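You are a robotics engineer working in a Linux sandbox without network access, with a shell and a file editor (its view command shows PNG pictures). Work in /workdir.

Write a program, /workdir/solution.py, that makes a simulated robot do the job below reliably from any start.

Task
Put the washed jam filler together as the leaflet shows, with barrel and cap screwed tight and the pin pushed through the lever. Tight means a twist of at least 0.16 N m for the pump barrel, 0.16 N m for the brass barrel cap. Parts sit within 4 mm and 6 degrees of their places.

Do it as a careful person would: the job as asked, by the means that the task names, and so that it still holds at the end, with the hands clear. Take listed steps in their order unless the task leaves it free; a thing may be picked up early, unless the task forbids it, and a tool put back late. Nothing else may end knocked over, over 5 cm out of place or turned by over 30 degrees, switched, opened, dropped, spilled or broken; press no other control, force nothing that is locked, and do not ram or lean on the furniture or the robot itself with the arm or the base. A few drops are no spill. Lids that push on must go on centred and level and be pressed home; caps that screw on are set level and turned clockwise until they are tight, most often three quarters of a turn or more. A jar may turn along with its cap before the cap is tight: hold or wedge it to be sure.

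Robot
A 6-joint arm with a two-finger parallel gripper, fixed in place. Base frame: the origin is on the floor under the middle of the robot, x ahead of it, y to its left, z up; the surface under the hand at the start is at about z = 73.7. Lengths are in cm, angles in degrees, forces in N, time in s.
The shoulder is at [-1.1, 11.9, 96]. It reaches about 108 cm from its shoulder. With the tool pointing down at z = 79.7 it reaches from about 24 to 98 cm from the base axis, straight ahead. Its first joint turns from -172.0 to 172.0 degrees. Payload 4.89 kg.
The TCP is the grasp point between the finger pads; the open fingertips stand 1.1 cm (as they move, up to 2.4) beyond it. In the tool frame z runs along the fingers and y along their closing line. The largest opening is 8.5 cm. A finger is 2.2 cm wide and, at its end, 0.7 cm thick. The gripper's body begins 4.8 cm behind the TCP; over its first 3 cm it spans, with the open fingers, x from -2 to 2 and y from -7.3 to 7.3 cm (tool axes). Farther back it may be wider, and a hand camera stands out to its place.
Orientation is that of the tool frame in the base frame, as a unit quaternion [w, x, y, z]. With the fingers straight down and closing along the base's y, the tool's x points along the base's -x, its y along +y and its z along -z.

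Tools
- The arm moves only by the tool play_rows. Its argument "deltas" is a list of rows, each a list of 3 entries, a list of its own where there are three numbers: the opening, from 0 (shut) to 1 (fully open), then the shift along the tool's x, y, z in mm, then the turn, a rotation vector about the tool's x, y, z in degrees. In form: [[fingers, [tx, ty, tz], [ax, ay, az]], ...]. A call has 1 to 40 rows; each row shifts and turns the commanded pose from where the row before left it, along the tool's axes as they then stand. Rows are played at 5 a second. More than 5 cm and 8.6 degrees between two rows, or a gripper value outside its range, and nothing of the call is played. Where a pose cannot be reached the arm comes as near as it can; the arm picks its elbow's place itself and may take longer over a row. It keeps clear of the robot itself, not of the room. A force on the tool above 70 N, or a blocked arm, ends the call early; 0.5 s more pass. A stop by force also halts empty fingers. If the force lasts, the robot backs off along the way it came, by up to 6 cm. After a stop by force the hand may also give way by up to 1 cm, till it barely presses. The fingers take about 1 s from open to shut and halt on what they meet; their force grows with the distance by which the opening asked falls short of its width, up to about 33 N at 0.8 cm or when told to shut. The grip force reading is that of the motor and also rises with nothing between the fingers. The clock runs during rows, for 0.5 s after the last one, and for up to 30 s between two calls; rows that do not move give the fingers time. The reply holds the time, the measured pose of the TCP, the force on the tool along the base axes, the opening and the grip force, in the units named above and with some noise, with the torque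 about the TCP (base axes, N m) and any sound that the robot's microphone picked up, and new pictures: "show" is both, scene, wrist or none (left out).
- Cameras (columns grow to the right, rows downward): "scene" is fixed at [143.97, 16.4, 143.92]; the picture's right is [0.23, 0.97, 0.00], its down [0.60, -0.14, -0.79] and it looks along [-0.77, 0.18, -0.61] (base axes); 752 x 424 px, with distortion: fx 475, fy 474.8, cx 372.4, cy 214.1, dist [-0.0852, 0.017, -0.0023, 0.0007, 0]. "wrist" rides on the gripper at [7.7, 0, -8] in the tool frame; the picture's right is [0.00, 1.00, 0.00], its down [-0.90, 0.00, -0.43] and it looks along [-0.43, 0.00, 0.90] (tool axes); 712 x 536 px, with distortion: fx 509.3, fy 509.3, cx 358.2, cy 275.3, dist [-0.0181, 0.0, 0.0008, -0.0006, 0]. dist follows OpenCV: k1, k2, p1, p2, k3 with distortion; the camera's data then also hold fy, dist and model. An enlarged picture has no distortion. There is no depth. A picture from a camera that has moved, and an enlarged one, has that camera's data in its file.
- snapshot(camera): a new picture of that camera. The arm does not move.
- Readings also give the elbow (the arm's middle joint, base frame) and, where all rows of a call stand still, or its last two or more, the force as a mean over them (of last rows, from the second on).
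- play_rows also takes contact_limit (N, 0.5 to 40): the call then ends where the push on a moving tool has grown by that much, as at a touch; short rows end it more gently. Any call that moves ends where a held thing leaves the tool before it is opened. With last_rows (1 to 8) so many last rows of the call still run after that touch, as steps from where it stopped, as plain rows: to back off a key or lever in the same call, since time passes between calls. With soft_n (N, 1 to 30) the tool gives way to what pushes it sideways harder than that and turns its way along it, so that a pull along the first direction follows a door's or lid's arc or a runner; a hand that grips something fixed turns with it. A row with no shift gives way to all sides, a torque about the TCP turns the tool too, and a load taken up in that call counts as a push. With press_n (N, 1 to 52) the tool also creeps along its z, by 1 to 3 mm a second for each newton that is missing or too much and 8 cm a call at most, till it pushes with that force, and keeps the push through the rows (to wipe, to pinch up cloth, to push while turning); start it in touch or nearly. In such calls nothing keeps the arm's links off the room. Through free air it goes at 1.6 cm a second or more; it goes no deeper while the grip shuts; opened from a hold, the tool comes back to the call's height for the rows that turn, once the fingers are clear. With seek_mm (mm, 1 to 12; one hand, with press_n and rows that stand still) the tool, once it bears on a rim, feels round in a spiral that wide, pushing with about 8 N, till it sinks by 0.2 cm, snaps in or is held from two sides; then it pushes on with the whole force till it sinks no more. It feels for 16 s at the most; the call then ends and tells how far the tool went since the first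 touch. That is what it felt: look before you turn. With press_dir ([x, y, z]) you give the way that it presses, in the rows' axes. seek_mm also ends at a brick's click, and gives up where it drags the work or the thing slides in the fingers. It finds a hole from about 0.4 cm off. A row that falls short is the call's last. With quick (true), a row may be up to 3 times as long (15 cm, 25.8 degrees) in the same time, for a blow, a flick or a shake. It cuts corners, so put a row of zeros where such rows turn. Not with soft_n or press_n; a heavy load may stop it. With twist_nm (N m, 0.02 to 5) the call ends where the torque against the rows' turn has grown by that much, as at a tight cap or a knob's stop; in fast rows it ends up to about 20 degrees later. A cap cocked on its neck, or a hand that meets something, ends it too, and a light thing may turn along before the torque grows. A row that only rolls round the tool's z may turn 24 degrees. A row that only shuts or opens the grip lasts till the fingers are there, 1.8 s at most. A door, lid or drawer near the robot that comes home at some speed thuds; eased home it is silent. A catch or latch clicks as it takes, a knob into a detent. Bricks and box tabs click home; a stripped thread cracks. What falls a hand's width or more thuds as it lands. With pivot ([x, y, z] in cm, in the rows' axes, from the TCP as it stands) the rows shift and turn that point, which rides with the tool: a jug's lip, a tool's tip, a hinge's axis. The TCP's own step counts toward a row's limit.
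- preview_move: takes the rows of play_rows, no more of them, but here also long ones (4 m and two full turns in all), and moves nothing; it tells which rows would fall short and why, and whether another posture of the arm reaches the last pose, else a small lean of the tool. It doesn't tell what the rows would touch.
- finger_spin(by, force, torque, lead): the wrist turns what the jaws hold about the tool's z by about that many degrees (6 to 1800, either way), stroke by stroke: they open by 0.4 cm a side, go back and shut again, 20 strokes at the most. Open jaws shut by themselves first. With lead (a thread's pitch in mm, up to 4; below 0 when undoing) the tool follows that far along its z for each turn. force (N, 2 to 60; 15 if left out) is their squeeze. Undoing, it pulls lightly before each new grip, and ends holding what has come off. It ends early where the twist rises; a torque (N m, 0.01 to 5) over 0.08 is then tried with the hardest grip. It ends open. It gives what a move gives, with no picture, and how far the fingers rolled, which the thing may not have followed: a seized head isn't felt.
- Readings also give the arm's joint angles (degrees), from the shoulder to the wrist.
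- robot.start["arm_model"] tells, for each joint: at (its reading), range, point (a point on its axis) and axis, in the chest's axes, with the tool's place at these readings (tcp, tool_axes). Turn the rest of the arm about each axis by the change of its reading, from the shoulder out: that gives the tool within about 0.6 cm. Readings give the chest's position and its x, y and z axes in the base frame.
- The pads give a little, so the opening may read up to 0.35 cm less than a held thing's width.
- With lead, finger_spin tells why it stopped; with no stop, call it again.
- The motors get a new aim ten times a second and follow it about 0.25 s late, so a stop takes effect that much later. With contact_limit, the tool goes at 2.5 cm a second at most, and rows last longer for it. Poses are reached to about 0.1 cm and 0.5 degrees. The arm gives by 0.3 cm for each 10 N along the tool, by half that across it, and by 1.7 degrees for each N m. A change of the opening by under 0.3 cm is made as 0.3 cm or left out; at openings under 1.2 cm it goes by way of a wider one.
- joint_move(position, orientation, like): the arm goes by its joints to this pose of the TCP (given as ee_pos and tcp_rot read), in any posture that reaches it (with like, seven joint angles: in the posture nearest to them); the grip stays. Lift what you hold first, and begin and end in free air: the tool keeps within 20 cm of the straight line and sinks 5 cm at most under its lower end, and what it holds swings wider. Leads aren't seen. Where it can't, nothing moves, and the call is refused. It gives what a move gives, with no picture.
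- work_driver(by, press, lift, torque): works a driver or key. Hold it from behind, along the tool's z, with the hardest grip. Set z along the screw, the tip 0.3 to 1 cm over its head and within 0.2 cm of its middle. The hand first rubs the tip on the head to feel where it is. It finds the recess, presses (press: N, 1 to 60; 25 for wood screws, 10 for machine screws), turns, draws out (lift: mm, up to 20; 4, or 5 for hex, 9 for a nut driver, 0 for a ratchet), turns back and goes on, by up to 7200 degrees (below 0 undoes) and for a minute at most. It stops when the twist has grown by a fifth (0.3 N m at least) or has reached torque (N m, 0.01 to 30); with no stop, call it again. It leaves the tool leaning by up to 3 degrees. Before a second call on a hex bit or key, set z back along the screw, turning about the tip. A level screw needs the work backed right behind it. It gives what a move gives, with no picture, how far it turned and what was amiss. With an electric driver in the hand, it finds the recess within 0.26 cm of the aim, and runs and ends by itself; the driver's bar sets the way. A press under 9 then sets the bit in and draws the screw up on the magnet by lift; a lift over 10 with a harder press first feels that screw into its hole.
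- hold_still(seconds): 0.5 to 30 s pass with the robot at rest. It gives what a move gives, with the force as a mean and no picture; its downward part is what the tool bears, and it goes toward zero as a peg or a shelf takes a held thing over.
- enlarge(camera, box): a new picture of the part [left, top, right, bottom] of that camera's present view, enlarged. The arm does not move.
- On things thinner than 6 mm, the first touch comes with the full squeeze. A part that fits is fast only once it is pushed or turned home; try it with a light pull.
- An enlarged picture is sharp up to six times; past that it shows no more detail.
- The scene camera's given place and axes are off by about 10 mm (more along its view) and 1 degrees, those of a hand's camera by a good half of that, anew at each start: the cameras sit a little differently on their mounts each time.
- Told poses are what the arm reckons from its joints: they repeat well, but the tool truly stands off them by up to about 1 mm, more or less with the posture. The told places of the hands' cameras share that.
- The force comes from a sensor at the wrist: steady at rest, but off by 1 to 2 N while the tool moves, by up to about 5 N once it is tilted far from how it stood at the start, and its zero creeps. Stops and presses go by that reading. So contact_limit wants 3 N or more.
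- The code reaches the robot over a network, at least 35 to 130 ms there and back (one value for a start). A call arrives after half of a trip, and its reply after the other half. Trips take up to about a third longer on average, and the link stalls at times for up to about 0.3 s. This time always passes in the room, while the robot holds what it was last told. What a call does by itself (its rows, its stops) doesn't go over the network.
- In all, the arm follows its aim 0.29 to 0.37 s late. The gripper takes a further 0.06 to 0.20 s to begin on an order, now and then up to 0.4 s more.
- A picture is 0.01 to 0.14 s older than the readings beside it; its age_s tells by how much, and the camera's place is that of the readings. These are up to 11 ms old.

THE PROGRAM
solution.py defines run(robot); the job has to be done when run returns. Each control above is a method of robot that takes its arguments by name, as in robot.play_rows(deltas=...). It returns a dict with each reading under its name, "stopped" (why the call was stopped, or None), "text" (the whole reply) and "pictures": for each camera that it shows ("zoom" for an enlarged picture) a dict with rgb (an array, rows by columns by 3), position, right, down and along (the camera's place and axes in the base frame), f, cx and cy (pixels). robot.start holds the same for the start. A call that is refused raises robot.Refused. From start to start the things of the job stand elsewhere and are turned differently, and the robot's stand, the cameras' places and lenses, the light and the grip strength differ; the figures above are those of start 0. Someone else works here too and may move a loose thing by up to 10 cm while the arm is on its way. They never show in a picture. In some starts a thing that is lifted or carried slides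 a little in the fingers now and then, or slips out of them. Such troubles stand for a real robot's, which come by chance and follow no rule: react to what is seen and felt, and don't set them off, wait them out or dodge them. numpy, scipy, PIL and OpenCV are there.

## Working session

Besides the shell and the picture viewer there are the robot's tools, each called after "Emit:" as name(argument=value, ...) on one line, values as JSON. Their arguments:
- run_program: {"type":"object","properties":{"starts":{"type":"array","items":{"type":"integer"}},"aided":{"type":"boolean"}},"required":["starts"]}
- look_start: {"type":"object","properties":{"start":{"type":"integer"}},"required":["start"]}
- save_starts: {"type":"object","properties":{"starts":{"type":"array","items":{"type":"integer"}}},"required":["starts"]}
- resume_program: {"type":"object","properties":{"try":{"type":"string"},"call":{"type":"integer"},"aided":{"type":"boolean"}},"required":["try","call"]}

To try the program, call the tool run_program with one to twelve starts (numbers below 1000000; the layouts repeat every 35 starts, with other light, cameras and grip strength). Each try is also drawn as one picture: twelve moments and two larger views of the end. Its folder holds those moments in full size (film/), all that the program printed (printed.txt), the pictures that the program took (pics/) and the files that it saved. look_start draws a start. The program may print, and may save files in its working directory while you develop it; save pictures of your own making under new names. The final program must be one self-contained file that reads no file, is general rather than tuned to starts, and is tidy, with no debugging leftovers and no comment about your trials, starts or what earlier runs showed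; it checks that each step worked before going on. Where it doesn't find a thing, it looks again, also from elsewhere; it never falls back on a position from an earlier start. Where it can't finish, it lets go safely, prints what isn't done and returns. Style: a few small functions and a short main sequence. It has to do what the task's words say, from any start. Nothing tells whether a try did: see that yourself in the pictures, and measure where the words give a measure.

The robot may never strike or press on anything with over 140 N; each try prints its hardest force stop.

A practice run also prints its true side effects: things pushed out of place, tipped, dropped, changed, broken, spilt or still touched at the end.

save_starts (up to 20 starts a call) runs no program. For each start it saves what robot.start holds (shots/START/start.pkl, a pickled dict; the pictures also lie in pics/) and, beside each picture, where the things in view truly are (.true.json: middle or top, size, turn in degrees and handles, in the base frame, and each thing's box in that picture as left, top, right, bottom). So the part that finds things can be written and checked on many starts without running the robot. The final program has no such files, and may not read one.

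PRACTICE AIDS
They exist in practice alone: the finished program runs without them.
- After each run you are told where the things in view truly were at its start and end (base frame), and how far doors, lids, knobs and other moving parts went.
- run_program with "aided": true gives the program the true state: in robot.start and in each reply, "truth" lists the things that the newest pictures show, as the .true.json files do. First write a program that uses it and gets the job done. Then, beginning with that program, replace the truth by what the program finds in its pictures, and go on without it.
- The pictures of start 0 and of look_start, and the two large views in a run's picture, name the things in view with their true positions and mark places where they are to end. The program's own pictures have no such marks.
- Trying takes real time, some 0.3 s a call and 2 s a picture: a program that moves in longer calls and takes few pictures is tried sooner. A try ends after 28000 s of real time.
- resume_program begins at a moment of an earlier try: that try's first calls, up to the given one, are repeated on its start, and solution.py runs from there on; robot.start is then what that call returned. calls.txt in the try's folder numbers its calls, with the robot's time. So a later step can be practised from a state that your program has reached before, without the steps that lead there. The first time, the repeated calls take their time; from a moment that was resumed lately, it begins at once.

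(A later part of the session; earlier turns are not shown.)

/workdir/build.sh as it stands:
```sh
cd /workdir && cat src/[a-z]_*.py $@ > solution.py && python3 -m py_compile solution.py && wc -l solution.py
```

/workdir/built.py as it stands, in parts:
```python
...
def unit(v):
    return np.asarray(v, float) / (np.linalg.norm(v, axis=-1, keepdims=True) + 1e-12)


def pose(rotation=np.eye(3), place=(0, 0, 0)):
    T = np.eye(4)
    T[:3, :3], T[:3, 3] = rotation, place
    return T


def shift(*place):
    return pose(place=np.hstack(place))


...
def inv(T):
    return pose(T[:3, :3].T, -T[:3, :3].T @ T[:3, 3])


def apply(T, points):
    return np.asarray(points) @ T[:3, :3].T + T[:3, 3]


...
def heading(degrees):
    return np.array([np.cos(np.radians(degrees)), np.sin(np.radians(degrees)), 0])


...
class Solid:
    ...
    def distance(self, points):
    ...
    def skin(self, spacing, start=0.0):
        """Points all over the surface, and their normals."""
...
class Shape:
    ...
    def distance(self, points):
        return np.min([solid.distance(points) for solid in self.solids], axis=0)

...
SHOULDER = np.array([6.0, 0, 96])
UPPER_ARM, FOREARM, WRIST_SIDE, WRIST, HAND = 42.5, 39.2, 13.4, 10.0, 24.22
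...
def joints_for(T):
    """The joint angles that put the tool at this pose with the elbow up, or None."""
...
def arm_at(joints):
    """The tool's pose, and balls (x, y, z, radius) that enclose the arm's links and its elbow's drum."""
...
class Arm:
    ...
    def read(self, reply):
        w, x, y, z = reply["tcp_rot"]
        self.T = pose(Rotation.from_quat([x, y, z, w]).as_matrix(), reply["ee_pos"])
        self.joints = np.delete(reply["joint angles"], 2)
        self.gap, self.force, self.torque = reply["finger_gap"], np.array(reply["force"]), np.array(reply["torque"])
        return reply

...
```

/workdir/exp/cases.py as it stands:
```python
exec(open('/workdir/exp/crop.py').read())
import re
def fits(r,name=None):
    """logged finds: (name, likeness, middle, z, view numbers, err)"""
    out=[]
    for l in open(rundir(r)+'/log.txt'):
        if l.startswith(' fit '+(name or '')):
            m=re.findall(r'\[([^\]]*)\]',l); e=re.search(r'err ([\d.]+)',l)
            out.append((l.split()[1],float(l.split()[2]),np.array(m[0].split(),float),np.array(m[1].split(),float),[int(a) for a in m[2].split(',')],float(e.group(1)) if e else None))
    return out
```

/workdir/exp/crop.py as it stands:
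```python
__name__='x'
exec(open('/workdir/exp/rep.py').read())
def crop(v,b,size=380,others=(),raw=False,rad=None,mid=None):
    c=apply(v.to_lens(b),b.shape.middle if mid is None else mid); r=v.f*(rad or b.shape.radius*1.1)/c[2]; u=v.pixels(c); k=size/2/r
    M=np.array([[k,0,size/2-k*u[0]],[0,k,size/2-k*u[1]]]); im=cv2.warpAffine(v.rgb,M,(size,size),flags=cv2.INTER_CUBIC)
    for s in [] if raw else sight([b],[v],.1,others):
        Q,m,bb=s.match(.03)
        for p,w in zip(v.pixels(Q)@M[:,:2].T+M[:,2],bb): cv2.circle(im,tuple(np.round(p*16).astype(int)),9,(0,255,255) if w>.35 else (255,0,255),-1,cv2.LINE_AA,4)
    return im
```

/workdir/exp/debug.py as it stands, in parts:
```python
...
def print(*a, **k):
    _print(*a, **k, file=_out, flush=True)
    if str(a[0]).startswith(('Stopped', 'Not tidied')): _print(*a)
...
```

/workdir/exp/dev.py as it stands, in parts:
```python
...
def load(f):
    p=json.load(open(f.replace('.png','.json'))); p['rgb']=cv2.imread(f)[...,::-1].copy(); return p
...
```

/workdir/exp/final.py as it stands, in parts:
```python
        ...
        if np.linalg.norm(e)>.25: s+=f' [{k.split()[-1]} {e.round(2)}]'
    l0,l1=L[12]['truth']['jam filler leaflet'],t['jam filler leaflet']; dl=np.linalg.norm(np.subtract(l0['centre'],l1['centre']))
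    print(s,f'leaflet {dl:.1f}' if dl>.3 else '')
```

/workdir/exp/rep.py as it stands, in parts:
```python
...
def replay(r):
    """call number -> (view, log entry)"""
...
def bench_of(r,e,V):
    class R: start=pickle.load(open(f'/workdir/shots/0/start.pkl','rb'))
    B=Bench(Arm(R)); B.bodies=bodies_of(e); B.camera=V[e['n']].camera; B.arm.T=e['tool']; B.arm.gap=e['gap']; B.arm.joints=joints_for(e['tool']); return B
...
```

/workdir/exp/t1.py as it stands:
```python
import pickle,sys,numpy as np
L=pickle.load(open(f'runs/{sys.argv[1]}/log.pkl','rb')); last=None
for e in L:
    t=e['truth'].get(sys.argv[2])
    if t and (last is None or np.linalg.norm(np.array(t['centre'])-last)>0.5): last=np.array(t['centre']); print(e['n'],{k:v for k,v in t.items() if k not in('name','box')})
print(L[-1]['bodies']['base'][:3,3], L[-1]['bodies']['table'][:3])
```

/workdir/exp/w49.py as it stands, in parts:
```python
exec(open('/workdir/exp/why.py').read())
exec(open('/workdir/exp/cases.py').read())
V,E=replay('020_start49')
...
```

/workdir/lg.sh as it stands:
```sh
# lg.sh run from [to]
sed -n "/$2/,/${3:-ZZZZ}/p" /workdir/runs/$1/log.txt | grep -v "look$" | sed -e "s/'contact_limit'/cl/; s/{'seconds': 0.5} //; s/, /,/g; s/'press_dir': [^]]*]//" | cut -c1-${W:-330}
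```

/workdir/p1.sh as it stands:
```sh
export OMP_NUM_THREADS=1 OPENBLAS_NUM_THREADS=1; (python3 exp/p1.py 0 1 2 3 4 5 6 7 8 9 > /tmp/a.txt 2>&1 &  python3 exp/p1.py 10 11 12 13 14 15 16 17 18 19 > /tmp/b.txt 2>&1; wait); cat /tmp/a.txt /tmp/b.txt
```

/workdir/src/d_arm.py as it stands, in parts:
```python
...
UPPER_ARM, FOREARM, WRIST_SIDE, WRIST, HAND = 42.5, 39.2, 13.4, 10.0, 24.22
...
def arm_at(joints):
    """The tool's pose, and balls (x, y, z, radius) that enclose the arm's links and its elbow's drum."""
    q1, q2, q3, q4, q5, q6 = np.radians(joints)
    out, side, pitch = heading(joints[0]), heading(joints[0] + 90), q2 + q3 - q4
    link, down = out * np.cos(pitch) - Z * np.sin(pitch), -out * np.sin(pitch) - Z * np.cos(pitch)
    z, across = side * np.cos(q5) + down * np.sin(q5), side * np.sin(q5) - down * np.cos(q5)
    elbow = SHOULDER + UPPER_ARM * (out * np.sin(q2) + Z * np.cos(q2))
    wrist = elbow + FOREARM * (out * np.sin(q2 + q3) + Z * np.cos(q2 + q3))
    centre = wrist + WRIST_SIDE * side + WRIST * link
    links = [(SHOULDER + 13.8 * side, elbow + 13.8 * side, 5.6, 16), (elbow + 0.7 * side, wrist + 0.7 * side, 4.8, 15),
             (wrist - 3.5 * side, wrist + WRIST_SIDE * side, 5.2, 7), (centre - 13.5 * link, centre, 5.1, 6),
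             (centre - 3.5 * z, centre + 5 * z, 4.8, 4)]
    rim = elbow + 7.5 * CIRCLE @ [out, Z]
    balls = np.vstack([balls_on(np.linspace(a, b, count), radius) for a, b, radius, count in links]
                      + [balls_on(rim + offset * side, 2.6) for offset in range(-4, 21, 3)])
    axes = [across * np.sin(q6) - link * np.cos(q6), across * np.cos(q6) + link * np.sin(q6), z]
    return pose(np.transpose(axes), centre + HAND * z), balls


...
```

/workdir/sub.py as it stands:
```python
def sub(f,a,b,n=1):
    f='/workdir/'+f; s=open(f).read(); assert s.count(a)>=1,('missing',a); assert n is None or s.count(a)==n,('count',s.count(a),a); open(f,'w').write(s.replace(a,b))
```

```bash
cd /workdir && W=210 ./lg.sh 020_start51 "== barrel" "== piston" | head -60
```

```text
== barrel after call 193
  #194 t518 play11  p[8.67,89.41,89.88] F[0.2,0.2,0.1] M[0.0,0.01,0.01] g8.52/0.0 
  #196 t522 play15  p[3.24,87.58,90.02] F[1.0,0.5,-0.2] M[-0.03,0.14,0.0] g8.52/0.0 
 fit barrel 0.67 [ 5.12 90.86 77.3 ] z[-0.87 -0.5  -0.  ] [195,197]  err 0.0 [] 1s
 plan 0.4s cost 1.5 open 6.9 tilt 35 q[ 90.  67.  50. 136. 120.  55.] cost 2.7 open 6.9 tilt 55 q[81. 65. 48. 78. 44. 46.] [0.59 0.   4.41] stopover
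  #198 t526 play3  p[3.25,87.58,90.02] F[1.06,0.33,-0.12] M[-0.01,0.15,0.01] g6.92/0.0 
  #199 t529 play8  p[1.82,88.97,81.89] F[1.3,0.2,-0.7] M[0.01,0.09,0.05] g6.92/0.1 
 fit barrel 0.87 [ 5.3  90.99 77.31] z[-0.87 -0.5   0.01] [200] True err 0.0
  #201 t532 play11 {cl: 5} p[4.39,90.4,78.06] F[1.2,-0.3,-0.4] M[0.05,0.1,0.08] g6.92/0.0 
 fit barrel 0.95 [ 5.26 90.95 77.33] z[-0.87 -0.5  -0.01] [202] True err 0.0
  #203 t535 play3  p[4.37,90.41,78.08] F[1.21,-0.23,-0.21] M[0.01,0.15,0.07] g4.88/39.7 
  #204 t538 play8 {cl: 15} p[4.42,90.44,80.98] F[0.9,-0.1,-4.3] M[0.05,0.05,0.04] g4.88/39.8 
   held 1.03 [-0.14 -0.    0.03] [ 0.  -0.1  0. ] loose 0.92 [-0.17 -0.    0.05] [ 0.  -0.4  0.1] 0.4s
  #206 t545 play28  p[-13.23,77.33,82.49] F[-0.8,1.3,-1.9] M[-0.05,-0.24,0.18] g4.88/40.0 
   held 1.01 [-0.02 -0.    0.02] [ 0.  -0.1  0. ] loose 0.83 [-0.21 -0.01  0.15] [0.1 0.5 0.2] 0.4s
  #208 t549 play7 {cl: 4} p[-13.11,77.25,79.93] F[-0.3,1.1,-1.8] M[-0.04,-0.21,0.12] g4.88/39.7 
  #209 t551 play6 {cl: 4} p[-13.16,77.41,79.89] F[-0.1,1.0,-2.3] M[-0.05,-0.15,0.11] g4.88/40.2 the forearm leant on something,up to 35 N
  #210 t553 play3  p[-13.16,77.37,79.89] F[-0.12,1.07,0.29] M[-0.08,-0.12,0.13] g6.92/0.1 the forearm leant on something,up to 34 N
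  #211 t556 play8  p[-9.28,78.65,82.06] F[-0.6,1.1,0.8] M[-0.07,-0.18,0.13] g6.92/0.1 the forearm leant on something,up to 35 N
  #212 t560 play18  p[-13.26,73.38,91.64] F[0.1,0.4,-0.3] M[-0.02,0.02,0.0] g6.92/0.0 
  #213 t562 play3  p[-13.25,73.37,91.63] F[0.19,0.21,-0.47] M[-0.01,0.02,0.0] g8.52/0.1 
  #215 t567 play15  p[-17.74,77.22,91.54] F[0.6,0.2,-0.1] M[0.0,0.08,0.0] g8.52/0.1 
 fit barrel 0.69 [-13.75  77.11  78.47] z[ 0.   -0.01  1.  ] [214,216]  err 0.2 [0.07,0.06] 1s
 plan 0.1s cost 0.0 open 6.9 tilt 0 q[ 95.  51.  65. 116.  90.  -1.] cost 0.1 open 6.9 tilt 0 q[ 65.  42.  73. 114.  90.   7.] [-0.    0.    6.11] 
  #217 t570 play3  p[-17.73,77.23,91.54] F[0.79,0.04,-0.06] M[0.01,0.05,0.0] g6.92/0.1 
  #218 t574 play14  p[-13.67,77.11,86.01] F[0.3,0.4,0.3] M[-0.05,0.02,0.0] g6.92/0.0 
 fit barrel 0.65 [-13.71  77.2   78.14] z[-0.01 -0.01  1.  ] [219] True err 0.2
  #220 t578 play11 {cl: 5} p[-13.81,77.14,81.12] F[0.2,0.1,0.4] M[-0.01,0.04,0.0] g6.92/0.0 
 fit barrel 0.73 [-13.73  77.27  78.2 ] z[-0.    0.01  1.  ] [221] True err 0.2
  #222 t581 play3  p[-13.78,77.12,81.15] F[0.38,0.05,0.32] M[-0.1,-0.09,0.0] g4.84/39.9 
  #223 t584 play8 {cl: 15} p[-13.77,77.07,84.19] F[0.3,0.1,-3.6] M[0.0,0.04,-0.01] g4.84/40.2 
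   held 0.93 [-0.13  0.03  0.2 ] [-0.1  0.3 -0. ] loose 0.84 [-0.26  0.03  0.51] [-0.1  1.6 -0. ] 0.4s
  #225 t591 play27  p[24.36,72.7,93.78] F[0.0,0.3,-3.2] M[-0.04,-0.01,0.0] g4.84/40.6 
   held 0.93 [-0.05 -0.    0.  ] [ 0.   0.1 -0. ] loose 0.81 [-0.02  0.    0.13] [ 0.1 -1.1 -0. ] 0.4s
   base 0.82 moved [0.01 0.09 0.  ]
  #227 t594 play3 {cl: 5} p[24.41,72.75,92.97] F[0.2,0.4,-3.1] M[-0.05,0.02,0.01] g4.84/40.4 
  #228 t600 play28 {cl: 5} p[24.42,72.81,87.81] F[-0.3,0.6,-2.1] M[0.0,0.0,0.03] g4.84/39.9 stopped in row 28: the force on the tool changed by as much as was asked; the commanded pose now lies on the row's lin
  #229 t602 play3  p[24.41,72.81,87.81] F[-0.01,0.39,-0.32] M[-0.05,-0.01,0.01] g6.88/0.0 
  #230 t605 play8  p[24.41,72.81,92.82] F[0.2,0.1,-0.3] M[0.0,0.03,-0.01] g6.88/0.1 
 fit barrel 0.80 [24.51 72.92 84.64] z[0.01 0.03 1.  ] [231] True err 0.1
  #232 t608 play3  p[24.41,72.81,92.8] F[0.18,0.01,-0.36] M[0.01,0.02,-0.02] g5.8/0.0 
  #233 t609 play2  p[24.41,72.81,92.49] F[0.1,0.6,-0.3] M[-0.07,0.01,0.0] g5.8/0.1 
 fit barrel 0.81 [24.53 72.96 84.58] z[0.01 0.03 1.  ] [234] True err 0.1
  #235 t613 play11 {cl: 5} p[24.66,72.87,87.53] F[0.0,0.8,0.1] M[-0.09,-0.01,0.01] g5.8/0.2 
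 fit barrel 0.77 [24.54 73.   84.73] z[0.01 0.03 1.  ] [236] True err 0.1
  #237 t616 play3  p[24.5,72.97,87.59] F[-2.1,3.8,1.11] M[-0.1,0.0,-0.02] g4.84/40.1 
  #238 t622 play24 {'press_n': 5,'twist_nm': 0.15} p[24.49,72.78,87.53] F[-2.0,1.5,5.9] M[-0.07,0.0,0.04] g4.8/39.7 
  #239 t624 play3  p[24.49,72.78,87.53] F[-0.19,0.39,0.19] M[0.0,0.0,0.0] g5.76/0.1 
  #240 t630 play26  p[24.62,72.77,87.4] F[-0.1,0.7,-0.2] M[-0.09,-0.03,0.0] g5.76/0.1 
  #241 t632 play3  p[24.46,72.87,87.44] F[-3.32,2.1,0.83] M[0.13,0.19,-0.03] g4.88/40.0 
  #242 t638 play24 {'press_n': 5,'twist_nm': 0.15} p[24.45,72.88,87.39] F[-5.1,1.3,5.7] M[0.12,0.14,0.04] g4.88/40.5 
  #243 t640 play3  p[24.44,72.88,87.4] F[0.23,0.24,-0.02] M[-0.02,0.05,0.0] g5.84/0.1 
  #244 t647 play26  p[24.68,72.68,87.28] F[-0.3,0.3,-0.1] M[-0.03,-0.05,-0.01] g5.84/0.0 
  #245 t649 play3  p[24.44,72.84,87.38] F[-5.05,3.92,0.96] M[0.14,0.15,-0.03] g4.88/40.4 
  #246 t655 play24 {'press_n': 5,'twist_nm': 0.15} p[24.43,72.88,87.33] F[-7.1,6.4,5.0] M[0.13,0.16,0.03] g4.88/40.5 
  #247 t657 play3  p[24.42,72.89,87.33] F[0.22,0.09,-0.15] M[0.01,0.03,0.0] g5.84/0.0 
  #248 t663 play26  p[24.86,72.66,87.26] F[0.3,0.3,-0.6] M[-0.01,0.04,-0.01] g5.84/0.1 
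  #249 t666 play3  p[24.48,72.88,87.41] F[-5.59,5.2,1.97] M[0.03,0.06,0.01] g4.84/40.5 
  #250 t671 play24 {'press_n': 5,'twist_nm': 0.15} p[24.47,72.83,87.33] F[-9.8,4.7,3.9] M[0.11,0.13,0.03] g4.8/39.6 
  #251 t674 play3  p[24.45,72.83,87.32] F[-0.03,0.17,-0.24] M[-0.01,0.03,0.0] g5.76/0.0 
```

```bash
cd /workdir && cat > exp/w51.py <<'E'
exec(open('/workdir/exp/cases.py').read())
V,E=replay('020_start51')
e=E[207]; B=bench_of('020_start51',e,V)
T=shift(0,0,-2.6)@e['tool']; q=joints_for(T); print(q)
_,balls=arm_at(q)
for t,b in B.bodies.items():
    d=b.shape.distance(apply(inv(b.T),balls[:,:3]))-balls[:,3]; k=np.argmin(d)
    if d[k]<8: print(t.name,d[k].round(2),k,balls[k], apply(inv(b.T),balls[k,:3]))
print(B.bodies[leaflet].T, e['truth']['jam filler leaflet'])
E
python3 exp/w51.py; grep -n "leant" runs/0*/log.txt | sed -E 's/ t[0-9]+ .* g[0-9.]+\/[0-9.]+//' | cut -c1-150
```

```text
[81.25 64.92 46.86 77.09 44.19 46.23]
base 1.22 32 [18.07 73.92 99.46  5.2 ] [-6.45  0.92 24.61]
leaflet 4.67 207 [ -7.34  44.79 107.52   2.6 ] [-19.7    9.49  32.61]
[[ -1.    -0.02   0.   -26.82]
 [  0.02  -1.     0.01  54.52]
 [  0.     0.01   1.    74.85]
 [  0.     0.     0.     1.  ]] {'name': 'jam filler leaflet', 'centre': [-26.7, 54.5, 88.1], 'size': [42.0, 19.3, 26.5], 'yaw': 179.0, 'tilt': 0, 'foot_top_z': [74.8, 101.3]}
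runs/018_start16/log.txt:79:  #53 the upper arm leant on something, up to 17 N
runs/018_start16/log.txt:83:  #55 the upper arm leant on something, up to 13 N
runs/018_start16/log.txt:84:  #56 the upper arm leant on something, up to 6 N
runs/018_start16/log.txt:87:  #58 the upper arm leant on something, up to 69 N hardest press of base, trunk or arm so far: 69 N
runs/018_start16/log.txt:90:  #60 the upper arm leant on something, up to 70 N hardest press of base, trunk or arm so far: 70 N
runs/018_start16/log.txt:91:  #61 the upper arm leant on something, up to 71 N hardest press of base, trunk or arm so far: 71 N stopped in row 1: the 
runs/018_start16/log.txt:92:  #62 the upper arm leant on something, up to 34 N hardest press of base, trunk or arm so far: 71 N
runs/018_start16/log.txt:97:  #66 the upper arm leant on something, up to 18 N hardest press of base, trunk or arm so far: 71 N
runs/018_start16/log.txt:101:  #68 the upper arm leant on something, up to 18 N hardest press of base, trunk or arm so far: 71 N
runs/018_start16/log.txt:103:  #70 the upper arm leant on something, up to 6 N hardest press of base, trunk or arm so far: 71 N
runs/018_start16/log.txt:135:  #93 the upper arm leant on something, up to 36 N hardest press of base, trunk or arm so far: 71 N
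runs/018_start16/log.txt:199:  #138 the upper arm leant on something, up to 46 N hardest press of base, trunk or arm so far: 71 N
runs/018_start16/log.txt:202:  #140 the upper arm leant on something, up to 52 N hardest press of base, trunk or arm so far: 71 N
runs/018_start16/log.txt:203:  #141 the upper arm leant on something, up to 42 N hardest press of base, trunk or arm so far: 71 N
runs/018_start16/log.txt:287:  #212 the upper arm leant on something, up to 79 N hardest press of base, trunk or arm so far: 78 N stopped in row 7: th
runs/018_start3/log.txt:91:  #62 the upper arm leant on something, up to 29 N
runs/018_start3/log.txt:94:  #64 the upper arm leant on something, up to 29 N
runs/018_start3/log.txt:95:  #65 the upper arm leant on something, up to 25 N
runs/018_start3/log.txt:503:  #389 the upper arm leant on something, up to 81 N hardest press of base, trunk or arm so far: 81 N stopped in row 10: th
runs/018_start3/log.txt:504:  #390 the upper arm leant on something, up to 19 N hardest press of base, trunk or arm so far: 81 N
runs/018_start3/log.txt:517:  #399 the upper arm leant on something, up to 81 N hardest press of base, trunk or arm so far: 81 N stopped in row 11: th
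runs/018_start3/log.txt:531:  #409 the upper arm leant on something, up to 61 N hardest press of base, trunk or arm so far: 81 N
runs/018_start3/log.txt:534:  #411 the upper arm leant on something, up to 49 N hardest press of base, trunk or arm so far: 81 N
runs/018_start3/log.txt:535:  #412 the upper arm leant on something, up to 48 N hardest press of base, trunk or arm so far: 81 N
runs/018_start3/log.txt:536:  #413 the upper arm leant on something, up to 46 N hardest press of base, trunk or arm so far: 81 N
runs/018_start3/log.txt:549:  #422 the upper arm leant on something, up to 47 N hardest press of base, trunk or arm so far: 81 N
runs/019_start11/log.txt:245:  #178 the forearm leant on something, up to 11 N
runs/019_start11/log.txt:266:  #194 the upper arm leant on something, up to 71 N stopped in row 6: the arm was blocked (upper arm on something outside
runs/019_start11/log.txt:270:  #196 the upper arm leant on something, up to 17 N
runs/020_start51/log.txt:284:  #209 the forearm leant on something, up to 35 N
runs/020_start51/log.txt:285:  #210 the forearm leant on something, up to 34 N
runs/020_start51/log.txt:286:  #211 the forearm leant on something, up to 35 N
runs/020_start54/log.txt:462:  #364 the upper arm leant on something, up to 7 N
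```

```bash
cd /workdir && grep -n -B7 -A4 "leant" runs/020_start54/log.txt | cut -c1-220; grep -n -B5 -A3 "forearm leant" runs/019_start11/log.txt | cut -c1-220
```

```text
455-  #360 look
456- fit lever 0.82 [77.91 73.45 75.16] z[0.68 0.73 0.01] [358, 360]  err 0.2 [] 2s
457- plan 0.3s cost 2.9 open 3.0 tilt 30 q[ 34.  80.  25. 131.  76.  -7.] cost 1.7 open 3.0 tilt 28 q[  52.   47.   54.   86.   66. -125.] [-2.03  0.    5.7 ] 
458-  #361 t930 play3  p[66.03, 73.52, 87.38] F[-0.34, 0.5, 0.53] M[-0.07, -0.09, 0.01] g3.0/0.1 
459-  #362 t934 play12  p[75.85, 69.8, 81.47] F[0.7, 0.2, 0.8] M[-0.11, 0.06, 0.06] g3.0/0.0 
460-  #363 look
461- fit lever 0.84 [77.85 73.36 75.13] z[0.68 0.73 0.02] [363] True err 0.2
462:  #364 t938 play11 {'contact_limit': 5} p[76.98, 71.94, 77.21] F[0.6, -0.7, 0.6] M[-0.02, 0.06, 0.08] g3.0/0.0 the upper arm leant on something, up to 7 N
463-  #365 look
464- fit lever 0.87 [77.99 73.44 75.14] z[0.68 0.74 0.01] [365] True err 0.2
465-  #366 t940 play3  p[76.97, 71.95, 77.19] F[0.29, -0.75, 0.76] M[0.04, 0.04, 0.09] g1.0/43.9 
466-  #367 t943 play8 {'contact_limit': 15} p[76.93, 71.95, 80.21] F[0.1, 0.0, -1.0] M[-0.05, -0.01, 0.02] g1.0/44.0 
240-  #175 t409 play15  p[4.53, 70.01, 85.69] F[0.0, -0.2, 0.2] M[0.05, -0.03, -0.01] g8.53/0.1 
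241-  #176 look
242- fit valve 0.72 [ 4.09 72.4  75.21] z[ 0.06 -1.   -0.  ] [174, 176] err 0.1 [] 1s
243- plan 6.3s cost 3.2 open 3.2 tilt 43 q[ 73.  46. 113. 198.  69.  -9.] cost 3.2 open 3.2 tilt 48 q[ 75.  61.  43.  63. 117. -27.] [-2.08  0.    3.89] 
244-  #177 t418 play3  p[4.5, 70.0, 85.67] F[-0.01, -0.48, 0.16] M[0.08, -0.01, 0.0] g3.17/0.1 
245:  #178 t421 play8  p[5.44, 66.78, 80.93] F[-1.5, -3.0, 1.4] M[0.26, -0.33, -0.23] g3.17/0.0 the forearm leant on something, up to 11 N
246-  #179 look
247- fit valve 0.78 [ 4.16 72.28 75.21] z[ 0.06 -1.   -0.02] [179] True err 0.1
248-  #180 t424 play12 {'contact_limit': 5} p[4.64, 70.13, 77.25] F[-1.3, -4.0, 1.5] M[0.34, -0.31, -0.23] g3.17/0.0 
```

```bash
cd /workdir && cp solution.py /tmp/sol_keep.py && cat > solution.py <<'E'
import numpy as np
def run(robot):
    s=robot.start
    print(s['ee_pos'],s['joint angles'],s['elbow'])
    p=robot.snapshot(camera='scene')['pictures']['scene']
    d=np.array([18,74,96.])-p['position']
    u=d@p['right']/(d@p['along'])*p['f']+p['cx']; v=d@p['down']/(d@p['along'])*p['f']+p['cy']
    robot.enlarge(camera='scene',box=[int(max(0,u-110)),int(max(0,v-70)),int(u+110),int(v+70)])
E
grep -n "^21[01]\|^209" runs/020_start51/calls.txt | cut -c1-200
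```

```text
209:209 551.0 s play_rows
210:210 552.9 s play_rows
211:211 555.5 s play_rows
```

Emit:
resume_program(try="020_start51", call=210, aided=true)

```text
start 51: the program ran to its end; ended at 553 s after 2 calls; force stops 0; side effects: jf base is still touched; picture: runs/021_start51/film.png
truly, at the start (base frame, cm): jam filler base middle [22.5, 72.6, 84.0], turned -1.0 degrees; black drip pan middle [2.3, 60.8, 75.7], turned -146.0 degrees; filling nozzle middle [46.7, 91.1, 76.0], turned -97.0 degrees; red valve middle [35.6, 79.9, 76.4], turned -176.0 degrees; pump spring middle [20.0, 93.5, 76.6], turned 124.0 degrees; white piston middle [-1.2, 70.3, 77.6], turned -72.0 degrees; pump lever middle [60.0, 75.0, 76.1], turned -10.0 degrees; pivot pin middle [36.9, 71.9, 75.6], turned -152.0 degrees; jam hopper middle [41.7, 57.3, 80.8], turned 21.0 degrees; orange hopper lid middle [59.6, 56.0, 76.5], turned -119.0 degrees; pump barrel middle [5.1, 90.9, 77.3], turned -150.0 degrees; brass barrel cap middle [1.2, 81.6, 75.7], turned 102.0 degrees
truly, at the end (base frame, cm): jam filler base middle [22.5, 72.6, 84.0], turned -1.0 degrees; black drip pan middle [24.3, 62.9, 76.9], turned 179.0 degrees; filling nozzle middle [24.3, 64.5, 79.2], turned -3.0 degrees; red valve middle [24.4, 72.9, 82.4], turned -178.0 degrees; pump spring middle [24.5, 72.9, 83.8], turned 147.0 degrees; white piston middle [-1.2, 70.3, 77.6], turned -72.0 degrees; pump lever middle [60.0, 75.0, 76.1], turned -10.0 degrees; pivot pin middle [36.9, 71.9, 75.6], turned -152.0 degrees; jam hopper middle [41.7, 57.3, 80.8], turned 21.0 degrees; orange hopper lid middle [59.6, 56.0, 76.5], turned -119.0 degrees; pump barrel middle [-13.7, 77.1, 78.3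], turned 20.0 degrees; brass barrel cap middle [1.2, 81.6, 75.7], turned 102.0 degrees; jam filler leaflet middle [-26.7, 54.5, 88.1], turned 179.0 degrees
[-13.16, 77.39, 79.89] [81.2, 64.7, 0.0, 47.5, 78.3, 44.0, 46.3] [11.19, 38.1, 114.19]
```

```bash
cd /workdir && cp /tmp/sol_keep.py solution.py; ls runs/021_start51/pics runs/021_start51/film; cp runs/021_start51/pics/*zoom.png v/a.png
```

```text
runs/021_start51/film:
00_0s.png
01_24s.png
02_45s.png
03_98s.png
04_124s.png
05_169s.png
06_203s.png
07_272s.png
08_324s.png
09_410s.png
10_485s.png
11_553s.png

runs/021_start51/pics:
249_scene.json
249_scene.png
250_zoom.json
250_zoom.png
```

View /workdir/v/a.png

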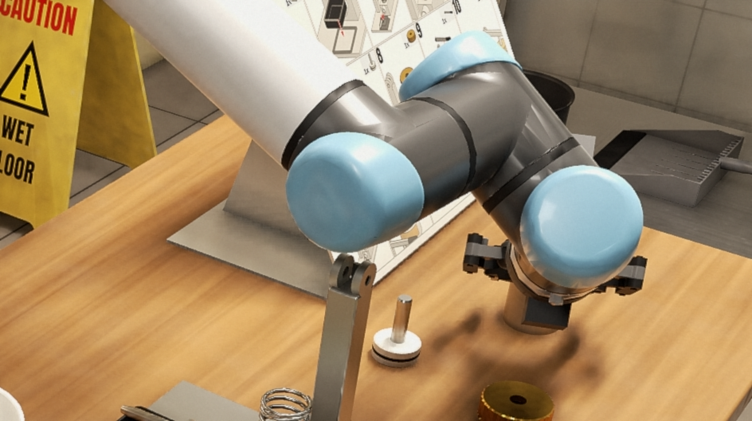

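```bash
cd /workdir && cat > exp/carve.py <<'E'
exec(open('/workdir/exp/cases.py').read())
import os
def frames(q):
    q1,q2,q3,q4,q5,q6=np.radians(q); out,side=heading(q[0]),heading(q[0]+90)
    u=out*np.sin(q2)+Z*np.cos(q2); f=out*np.sin(q2+q3)+Z*np.cos(q2+q3)
    el=SHOULDER+UPPER_ARM*u
    return dict(upper=pose(np.c_[u,side,np.cross(u,side)],SHOULDER),fore=pose(np.c_[f,side,np.cross(f,side)],el))
free=dict(upper=[],fore=[]); hit=dict(upper=[],fore=[])
for r in sorted(glob.glob('/workdir/runs/0[12][089]_start*')):
    if not os.path.exists(r+'/log.pkl'): continue
    L=pickle.load(open(r+'/log.pkl','rb')); txt={int(l.split()[0][1:]):l for l in open(r+'/log.txt') if l.startswith('  #')}
    for e in L:
        q=joints_for(e['tool'])
        if q is None or 'truth' not in e: continue
        P=[]
        for k in ('leaflet','base'):
            t=e['truth'].get(TN[k])
            if k in e['bodies'] and t:
                T=e['bodies'][k]; sh=globals()[k].shape
                if np.linalg.norm(apply(T,sh.middle)-t['centre'])<1.2: P.append(np.vstack([apply(T,s.skin(.5)[0]) for s in sh.solids if s.drawn]))
        if not P: continue
        P=np.vstack(P); l=txt.get(e['n']-1,'')+txt.get(e['n']+1,'')
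        for k,F in frames(q).items():
            p=apply(inv(F),P); c=[0,13.8,0] if k=='upper' else [0,.7,0]
            p=p[(p[:,0]>-10)&(p[:,0]<58)&(np.abs(p[:,1]-c[1])<16)&(np.abs(p[:,2])<11)]
            if not len(p): continue
            if ('the '+k) in txt.get(e['n']-1,''): hit[k].append((os.path.basename(r),e['n'],p))
            elif 'leant' not in l: free[k].append((os.path.basename(r),e['n'],p))
for k in hit:
    c,Ln=([13.8,0],42.5) if k=='upper' else ([.7,0],39.2)
    def d(p): return np.linalg.norm(np.c_[p[:,0]-np.clip(p[:,0],0,Ln),p[:,1:]-c],axis=1)
    print(k,'HIT')
    for r,n,p in hit[k]: i=np.argmin(d(p)); print('  ',r,n,d(p)[i].round(1),p[i].round(1))
    print(k,'FREE'); seen=set()
    for r,n,p in sorted(free[k],key=lambda x:d(x[2]).min())[:60]:
        i=np.argmin(d(p)); key=(r,)+tuple((p[i]/3).round())
        if key not in seen: seen.add(key); print('  ',r,n,d(p)[i].round(1),p[i].round(1))
pickle.dump((free,hit),open('/tmp/carve.pkl','wb'))
E
python3 exp/carve.py
```

```text
upper HIT
   019_start11 195 4.5 [27.5 14.3 -4.5]
   020_start54 365 9.6 [37.3 23.1 -2.4]
upper FREE
   020_start40 416 5.7 [23.4 16.  -5.2]
   020_start45 72 5.9 [27.7 14.7 -5.8]
   019_start11 575 6.1 [25.4 15.7 -5.8]
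   020_start40 419 6.4 [22.5 16.7 -5.8]
   020_start37 416 6.5 [28.1 16.2 -6.1]
   020_start39 72 6.5 [20.4 18.8 -4.2]
   020_start39 75 7.0 [20.3 18.8 -5. ]
   019_start10 60 7.1 [27.3 14.9 -7.1]
   020_start53 412 7.3 [30.6 17.1 -6.4]
   019_start10 472 7.4 [29.5 13.9 -7.4]
   019_start13 104 7.5 [30.7 15.3 -7.4]
   020_start45 168 7.6 [30.9 13.7 -7.6]
   020_start37 419 7.6 [26.8 16.6 -7. ]
   020_start40 454 7.7 [21.3 17.5 -6.8]
   019_start11 269 7.8 [23.9 16.8 -7.2]
   019_start15 29 7.9 [22.3 15.7 -7.7]
   019_start10 63 7.9 [26.9 15.3 -7.8]
   019_start10 250 8.0 [23.4 20.7 -4.2]
   019_start11 186 8.1 [26.4 14.5 -8.1]
   020_start40 439 8.2 [20.4 16.7 -7.6]
   020_start37 409 8.3 [26.  17.2 -7.5]
   019_start13 107 8.4 [30.5 15.3 -8.2]
   019_start17 61 8.4 [35.3 17.2 -7.7]
   020_start39 370 8.4 [21.2 16.5 -8. ]
   019_start11 573 8.5 [23.1 17.3 -7.7]
   019_start10 386 8.6 [22.4 22.  -2.6]
   020_start47 456 8.9 [31.5 21.8 -3.8]
   020_start45 394 8.9 [21.9 22.6 -1.5]
   020_start47 364 8.9 [31.6 16.2 -8.6]
   020_start45 389 9.0 [22.9 20.9 -5.4]
   020_start47 451 9.1 [34.  16.8 -8.6]
   020_start39 373 9.1 [20.7 16.9 -8.5]
   019_start10 290 9.2 [22.4 21.6 -4.8]
   020_start40 180 9.2 [23.8 14.6 -9.1]
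   020_start39 172 9.2 [23.6 15.  -9.1]
fore HIT
   019_start11 179 5.5 [39.7  2.6 -5.1]
fore FREE
   019_start9 109 5.6 [26.4  1.1 -5.6]
   019_start9 107 6.2 [30.4  0.2 -6.2]
   019_start11 181 6.3 [39.9  1.9 -6.2]
   020_start40 296 6.8 [39.  -1.5 -6.4]
   020_start37 46 7.3 [34.8 -1.  -7.1]
   020_start51 56 7.4 [33.   0.  -7.3]
   020_start38 125 7.4 [34.3 -0.7 -7.2]
   020_start38 170 7.4 [23.5  2.9 -7. ]
   019_start11 184 7.9 [39.8  1.4 -7.9]
   019_start17 144 8.0 [11.8  2.3 -7.9]
   020_start45 170 8.1 [41.7 -2.7 -6.9]
   019_start17 235 8.1 [25.5  0.9 -8.1]
   020_start49 159 8.3 [25.1  0.3 -8.3]
   020_start53 185 8.3 [34.  -1.5 -8. ]
   020_start14 166 8.3 [24.9  0.3 -8.3]
   020_start47 46 8.4 [33.  -1.2 -8.2]
   020_start54 157 8.5 [23.3  0.6 -8.5]
   020_start54 249 8.5 [35.7 -0.9 -8.3]
   020_start38 168 8.6 [26.9  3.2 -8.2]
   019_start7 83 8.6 [ 8.2  2.1 -8.5]
   020_start49 46 8.7 [28.   1.  -8.6]
   020_start37 49 8.7 [36.8 -1.  -8.5]
   020_start40 299 8.7 [40.8 -1.5 -8.3]
   020_start38 173 8.9 [25.2  3.4 -8.5]
   020_start51 207 8.9 [42.2  0.6 -8.4]
   019_start6 40 9.1 [32.9 -0.2 -9. ]
   020_start51 59 9.1 [34.7  0.  -9. ]
   020_start51 328 9.2 [44.7 -2.7 -6.6]
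   019_start9 176 9.2 [15.9  0.3 -9.2]
   020_start38 128 9.3 [35.9 -0.7 -9.2]
   019_start11 309 9.4 [31.4  0.6 -9.4]
   019_start9 270 9.6 [33.   1.8 -9.5]
   020_start14 169 9.7 [26.5  0.3 -9.7]
   020_start37 44 9.7 [37.9 -1.4 -9.5]
   020_start53 188 9.8 [35.8 -2.  -9.4]
   019_start9 420 9.8 [35.2 -0.  -9.8]
   020_start47 49 9.9 [34.7 -1.3 -9.7]
   020_start14 519 9.9 [23.9  5.1 -8.9]
   019_start7 40 10.0 [22.9  2.3 -9.9]
   020_start49 107 10.0 [  5.6   0.3 -10. ]
   020_start14 114 10.1 [  5.7   0.3 -10.1]
   020_start49 49 10.2 [ 29.6   1.  -10.2]
   020_start53 209 10.2 [ 32.1  -0.6 -10.1]
   020_start38 151 10.2 [ 30.1   0.1 -10.2]
   020_start45 125 10.3 [42.9 -3.3 -8.8]
   019_start6 84 10.5 [ 29.9   3.7 -10. ]
   020_start49 79 10.5 [35.2  8.7 -6.8]
   020_start14 86 10.5 [35.   8.7 -6.7]
   020_start40 127 10.5 [ 34.   -0.5 -10.4]
```

```bash
cd /workdir && python3 - <<'E'
from sub import sub
sub('src/d_arm.py',"""    links = [(SHOULDER + 13.8 * side, elbow + 13.8 * side, 5.6, 16), (elbow + 0.7 * side, wrist + 0.7 * side, 4.8, 15),
             (wrist - 3.5 * side, wrist + WRIST_SIDE * side, 5.2, 7), (centre - 13.5 * link, centre, 5.1, 6),
             (centre - 3.5 * z, centre + 5 * z, 4.8, 4)]""","""    links = [(SHOULDER + 13.8 * side, elbow + 13.8 * side, 6.0, 16), (elbow - side, elbow + 20 * side, 7.0, 2),
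             (elbow + 0.7 * side, wrist + 0.7 * side + 3 * unit(wrist - elbow), 6.0, 16),
             (wrist - 4 * side, wrist + WRIST_SIDE * side, 5.7, 7), (centre - 14 * link, centre, 5.6, 6),
             (centre - 4 * z, centre + 5 * z, 5.2, 4)]""")
E
./build.sh && time sh p1.sh
```

```text
1766 solution.py

 0: 
 1: cap 1s c2.1 t24 c1.8 t24 STOP  | 
 2: 
 3: nozzle 3s c3.3 t10 c1.0 t0   | pin 5s c3.7 t40 c0.8 t0 STOP  | 
 4: 
 5: lever 2s c2.1 t8 c0.9 t0  LEAF[ 6. -9.] c3.9 | pin 7s c2.3 t30 c1.0 t0 STOP  | 
 6: 
 7: 
 8: pin 10s c3.3 t30 c2.1 t28 STOP LEAF[10. -6.] c5.2 | 
 9: 
 10: 
 11: pin 8s c2.1 t17 c1.5 t14 STOP  | 
 12: lever 1s c1.7 t28 c1.5 t28 STOP flatFalse  | pin 20s c5.1 t24 c2.4 t14 STOP  | 
 13: 
 14: nozzle 5s c2.6 t17 c1.7 t14   | lever 2s c3.8 t21 c1.3 t14  LEAF[ 8. -3.] c4.1 | pin 2s c5.3 t40 c1.8 t28   | 
 15: 
 16: nozzle 3s c3.7 t20 c1.2 t0   | 
 17: pin 3s c2.9 t30 c1.8 t28   | 
 18: lever 1s c0.7 t0 c0.2 t0 STOP flatTrue  | 
 19: nozzle 4s c1.4 t14 c2.7 t14   | lever 1s c3.5 t29 c2.1 t28   | pin 10s c2.5 t10 c1.2 t0  LEAF[16. -9.] c4.2 | 
real	1m36.545s
user	2m40.208s
sys	0m0.552s
```

```bash
cd /workdir && for s in 39 51; do echo "## $s"; grep -v "look$" runs/020_start$s/log.txt | grep -B5 -A3 "no clear way" | sed 's/, /,/g' | cut -c1-170; done; echo; grep -v "look$" runs/020_start45/log.txt | grep -B5 -A3 "did not arrive" | sed 's/, /,/g'| cut -c1-330
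```

```text
## 39
  #125 t312 play18  p[21.18,35.89,86.72] F[0.5,1.1,1.0] M[-0.12,0.04,-0.01] g5.72/0.0 
  #126 t314 play3  p[21.19,35.89,86.72] F[0.38,0.87,1.12] M[-0.04,0.04,-0.01] g8.53/0.1 
  #128 t320 play24  p[20.52,38.42,86.4] F[0.2,0.5,1.3] M[-0.04,0.01,-0.01] g8.53/0.0 
 fit spring 0.78 [17.63 31.23 75.27] z[-0.    0.01  1.  ] [127,129]  err 0.2 [] 1s
  #130 t323 play6  p[18.52,36.3,90.08] F[-0.1,0.5,0.6] M[-0.07,-0.02,0.01] g8.53/0.0 
Trying again: there is no clear way for the arm.
  #132 t327 play7  p[19.85,35.03,85.93] F[0.0,0.8,1.7] M[-0.07,-0.04,0.01] g8.53/0.0 
  #134 t330 play11  p[12.27,40.45,93.24] F[0.7,0.9,1.0] M[-0.07,0.11,-0.08] g8.53/0.1 
 fit spring 0.74 [17.66 31.14 75.14] z[-0.    0.01  1.  ] [133,135]  err 0.1 [] 1s
## 51
  #437 t1197 play12 {'contact_limit': 5} p[36.22,73.1,77.83] F[-0.1,-0.4,0.2] M[0.07,-0.02,0.0] g3.6/0.0 
 fit pin 0.78 [36.97 71.64 75.3 ] z[-0.46  0.89  0.01] [438] True err 0.1
  #439 t1200 play3  p[36.22,73.1,77.84] F[-0.37,-0.23,0.09] M[0.06,-0.05,-0.01] g1.56/41.1 
  #440 t1202 play8 {'contact_limit': 15} p[36.22,73.1,80.87] F[-0.5,-0.4,-1.1] M[0.13,-0.05,-0.04] g1.56/41.0 
   held 0.70 [-0.07 -0.07  0.04] [-0.  -0.5  0.1] loose 0.62 [-0.22 -0.06  0.18] [-0.  -3.3  0.2] 0.5s
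Trying again: there is no clear way for the arm.
  #442 t1206 hold0 {'seconds': 1} p[36.22,73.1,80.87] F[-0.39,-0.36,-0.78] M[0.08,-0.04,-0.03] g1.56/40.9 
  #443 t1207 play2  p[36.16,73.19,80.97] F[-0.7,-0.4,-0.5] M[0.11,-0.08,-0.04] g1.56/40.7 
  #444 t1210 play7 {'contact_limit': 4} p[36.28,73.2,78.41] F[-0.3,-0.4,0.2] M[0.07,-0.05,-0.01] g1.56/41.2 

  #172 t419 play8 {'contact_limit': 15} p[31.12,73.31,82.18] F[-0.2,0.0,24.5] M[-0.35,0.4,0.26] g0.0/15.9 stopped in row 8: the held thing left the tool; the commanded pose is now the measured one
Trying again: the barrel did not come up.
  #173 t421 hold0 {'seconds': 1} p[31.12,73.33,82.16] F[0.12,0.11,24.21] M[-0.32,0.34,0.24] g0.0/26.8 
  #174 t424 play3  p[31.13,73.32,82.19] F[0.55,2.72,-1.12] M[-0.32,0.17,0.28] g1.47/0.1 
  #175 t428 play12  p[23.58,62.34,103.29] F[0.1,0.2,-0.4] M[-0.04,0.02,-0.02] g1.47/0.0 
Trying again: the arm did not arrive (None).
  #176 t429 play2  p[23.8,62.34,104.33] F[-0.6,0.7,-0.8] M[-0.1,-0.09,-0.03] g1.47/0.1 
  #177 t431 play3  p[23.8,62.33,104.32] F[-0.58,0.27,-0.94] M[-0.03,-0.08,-0.03] g8.52/0.2 
  #179 t436 play15  p[42.15,68.95,104.39] F[0.3,0.7,-0.4] M[-0.11,0.04,0.02] g8.52/0.1 
```

```bash
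cd /workdir && grep -n -E "leaflet|^==| plan" runs/020_start40/log.txt | sed 's/, /,/g' | cut -c1-150 | sed -n '14,50p'; python3 exp/t1.py 020_start40 "jam filler leaflet"; for s in 47 51 54; do python3 exp/t1.py 020_start$s "jam filler leaflet"; done
```

```text
364:== piston after call 287
370: plan 0.1s cost 0.1 open 3.2 tilt 0 q[ 59.  20. 126. 146.  90.  -4.] cost 0.0 open 3.2 tilt 0 q[ 52.  28.  92. 120.  90.  -4.] [-0.    0.    5.74]
399:== cap after call 313
405: plan 0.2s cost 0.6 open 7.6 tilt 0 q[ 74.  49.  78. 127.  90.   1.] cost 0.2 open 7.6 tilt 0 q[ 52.  29.  94. 122.  90.  -4.] [-0.    0.    2.19]
504:== lever after call 407
510: plan 2.0s cost 3.6 open 3.0 tilt 17 q[  30.   68.   44.  129.   84. -103.] cost 0.9 open 3.0 tilt 0 q[ 51.  26.  90. 116.  90.  55.] [-2.04  0.  
541:== pin after call 435
547: plan 2.5s NONE
548: plan 3.6s cost 3.0 open 3.6 tilt 40 q[  51.   78.   32.  134.  123. -129.] cost 3.6 open 3.6 tilt 46 q[ 60.  56.  40.  62. 122.  -9.] [-2.32  0. 
553: fit leaflet 0.76 [ 4.58 33.65 86.53] z[ 0. -0.  1.] [441,443]  err 0.1 [0.49] 2s
557: fit leaflet 0.70 [ 5.01 33.51 86.96] z[ 0.02 -0.02  1.  ] [446] True err 0.1
560: fit leaflet 0.49 [ 3.66 33.23 87.4 ] z[-0.08 -0.04  1.  ] [448] False err 0.1
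562:Trying again: the fingers missed the leaflet.
569: plan 2.5s NONE
570: plan 3.5s cost 3.0 open 3.6 tilt 41 q[  51.   78.   33.  136.  124. -129.] cost 3.6 open 3.6 tilt 46 q[ 60.  56.  40.  62. 122.  -9.] [-2.32  0. 
575: fit leaflet 0.84 [ 4.72 33.79 86.57] z[-0.  0.  1.] [456,458]  err 0.1 [] 3s
579: fit leaflet 0.75 [ 4.89 33.51 86.89] z[ 0.01 -0.02  1.  ] [461] True err 0.1
582: fit leaflet 0.48 [ 4.34 33.21 88.16] z[-0.02 -0.03  1.  ] [463] False err 0.1
584:Trying again: the fingers missed the leaflet.
591: plan 2.7s NONE
592: plan 3.4s cost 3.1 open 3.6 tilt 40 q[  51.   78.   33.  135.  122. -130.] cost 3.8 open 3.6 tilt 46 q[ 60.  56.  40.  62. 122.  -9.] [-2.32  0. 
597: fit leaflet 0.86 [ 4.72 33.8  86.56] z[-0.  0.  1.] [471,473]  err 0.1 [] 3s
601: fit leaflet 0.71 [ 4.77 33.56 86.68] z[ 0.   -0.01  1.  ] [476] True err 0.1
604: fit leaflet 0.68 [ 4.74 33.62 86.83] z[-0. -0.  1.] [478] True err 0.1
611: fit leaflet 0.64 [-11.35  44.44  87.57] z[ 0.05 -0.02  1.  ] [484] True err 0.4
618: plan 3.3s cost 4.3 open 2.3 tilt 20 q[ 39.  73.  34. 121.  75.  47.] cost 1.9 open 3.6 tilt 0 q[ 48.  33.  80. 112.  90. 142.] [-2.19  0.    4.45
648:== hopper after call 512
654: plan 0.1s cost 0.0 open 2.4 tilt 0 q[ 34.  29.  97. 126.  90.   4.] cost 0.0 open 2.4 tilt 0 q[ 52.  17. 106. 123.  90.  -5.] [-0.    5.   11.93]
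684:== lid after call 539
690: plan 0.1s cost 0.2 open 4.1 tilt 0 q[ 22.  55.  64. 119.  90.   2.] cost 0.2 open 4.1 tilt 0 q[ 47.  14. 105. 118.  90.   0.] [-0.    0.    3.62]
724: fit leaflet 0.85 [-12.05  44.85  86.61] z[-0. -0.  1.] [568,570]  err 0.1 [] 2s
728: fit leaflet 0.67 [-11.51  44.51  87.41] z[ 0.04 -0.02  1.  ] [573] False err 0.1
729:Trying again: the leaflet is no longer where it was.
735: fit leaflet 0.82 [-12.06  44.86  86.59] z[-0. -0.  1.] [576,578]  err 0.1 [] 2s
739: fit leaflet 0.67 [-11.59  44.5   87.37] z[ 0.04 -0.02  1.  ] [581] False err 0.1
740:Trying again: the leaflet is no longer where it was.
746: fit leaflet 0.83 [-12.06  44.84  86.57] z[-0. -0.  1.] [584,586]  err 0.1 [] 2s
3 {'centre': [4.7, 33.7, 86.5], 'size': [42.0, 19.3, 26.5], 'yaw': 173.0, 'tilt': 0, 'foot_top_z': [73.2, 99.7]}
484 {'centre': [-12.1, 44.8, 86.5], 'size': [42.0, 19.3, 26.5], 'yaw': 174.0, 'tilt': 0, 'foot_top_z': [73.2, 99.7]}
597 {'centre': [4.6, 33.2, 86.5], 'size': [42.0, 19.3, 26.5], 'yaw': 173.0, 'tilt': 0, 'foot_top_z': [73.2, 99.7]}
[34.25913082 58.53805473 73.37276328] [[-0.99254615 -0.12186934  0.         33.81502904]
 [ 0.12186934 -0.99254615  0.         49.74981217]
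 [ 0.          0.          1.         73.37276328]]
3 {'centre': [7.8, 41.3, 87.0], 'size': [42.0, 19.3, 26.5], 'yaw': 173.0, 'tilt': 0, 'foot_top_z': [73.7, 100.3]}
378 {'centre': [-9.8, 45.9, 87.0], 'size': [42.0, 19.3, 26.5], 'yaw': 174.0, 'tilt': 0, 'foot_top_z': [73.7, 100.3]}
565 {'centre': [7.6, 40.6, 87.0], 'size': [42.0, 19.3, 26.5], 'yaw': 175.0, 'tilt': 0, 'foot_top_z': [73.7, 100.3]}
[32.66513606 65.09838158 73.89142091] [[-0.9945219  -0.10452846  0.         37.7559402 ]
 [ 0.10452846 -0.9945219   0.         57.87044997]
 [ 0.          0.          1.         73.89142091]]
7 {'centre': [-6.9, 45.3, 88.1], 'size': [42.0, 19.3, 26.5], 'yaw': 179.0, 'tilt': 0, 'foot_top_z': [74.8, 101.3]}
91 {'centre': [-14.8, 51.1, 88.1], 'size': [42.0, 19.3, 26.5], 'yaw': 179.0, 'tilt': 0, 'foot_top_z': [74.8, 101.3]}
166 {'centre': [-26.7, 54.5, 88.1], 'size': [42.0, 19.3, 26.5], 'yaw': 179.0, 'tilt': 0, 'foot_top_z': [74.8, 101.3]}
544 {'centre': [-6.9, 44.8, 88.1], 'size': [42.0, 19.3, 26.5], 'yaw': -180.0, 'tilt': 0, 'foot_top_z': [74.8, 101.3]}
[24.50035962 72.83842376 74.85976157] [[-9.99390827e-01 -3.48994967e-02  0.00000000e+00  2.27385295e+01]
 [ 3.48994967e-02 -9.99390827e-01  0.00000000e+00  6.37452687e+01]
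 [ 0.00000000e+00  0.00000000e+00  1.00000000e+00  7.48597616e+01]]
3 {'centre': [2.8, 46.5, 87.3], 'size': [42.0, 19.3, 26.5], 'yaw': 178.0, 'tilt': 0, 'foot_top_z': [74.0, 100.5]}
371 {'centre': [2.2, 46.9, 87.3], 'size': [42.0, 19.3, 26.5], 'yaw': 178.0, 'tilt': 0, 'foot_top_z': [74.0, 100.5]}
[30.831301   72.30748629 74.19288135] [[-9.97564050e-01 -6.97564737e-02  0.00000000e+00  3.29298680e+01]
 [ 6.97564737e-02 -9.97564050e-01  0.00000000e+00  6.23548217e+01]
 [ 0.00000000e+00  0.00000000e+00  1.00000000e+00  7.41928813e+01]]
```

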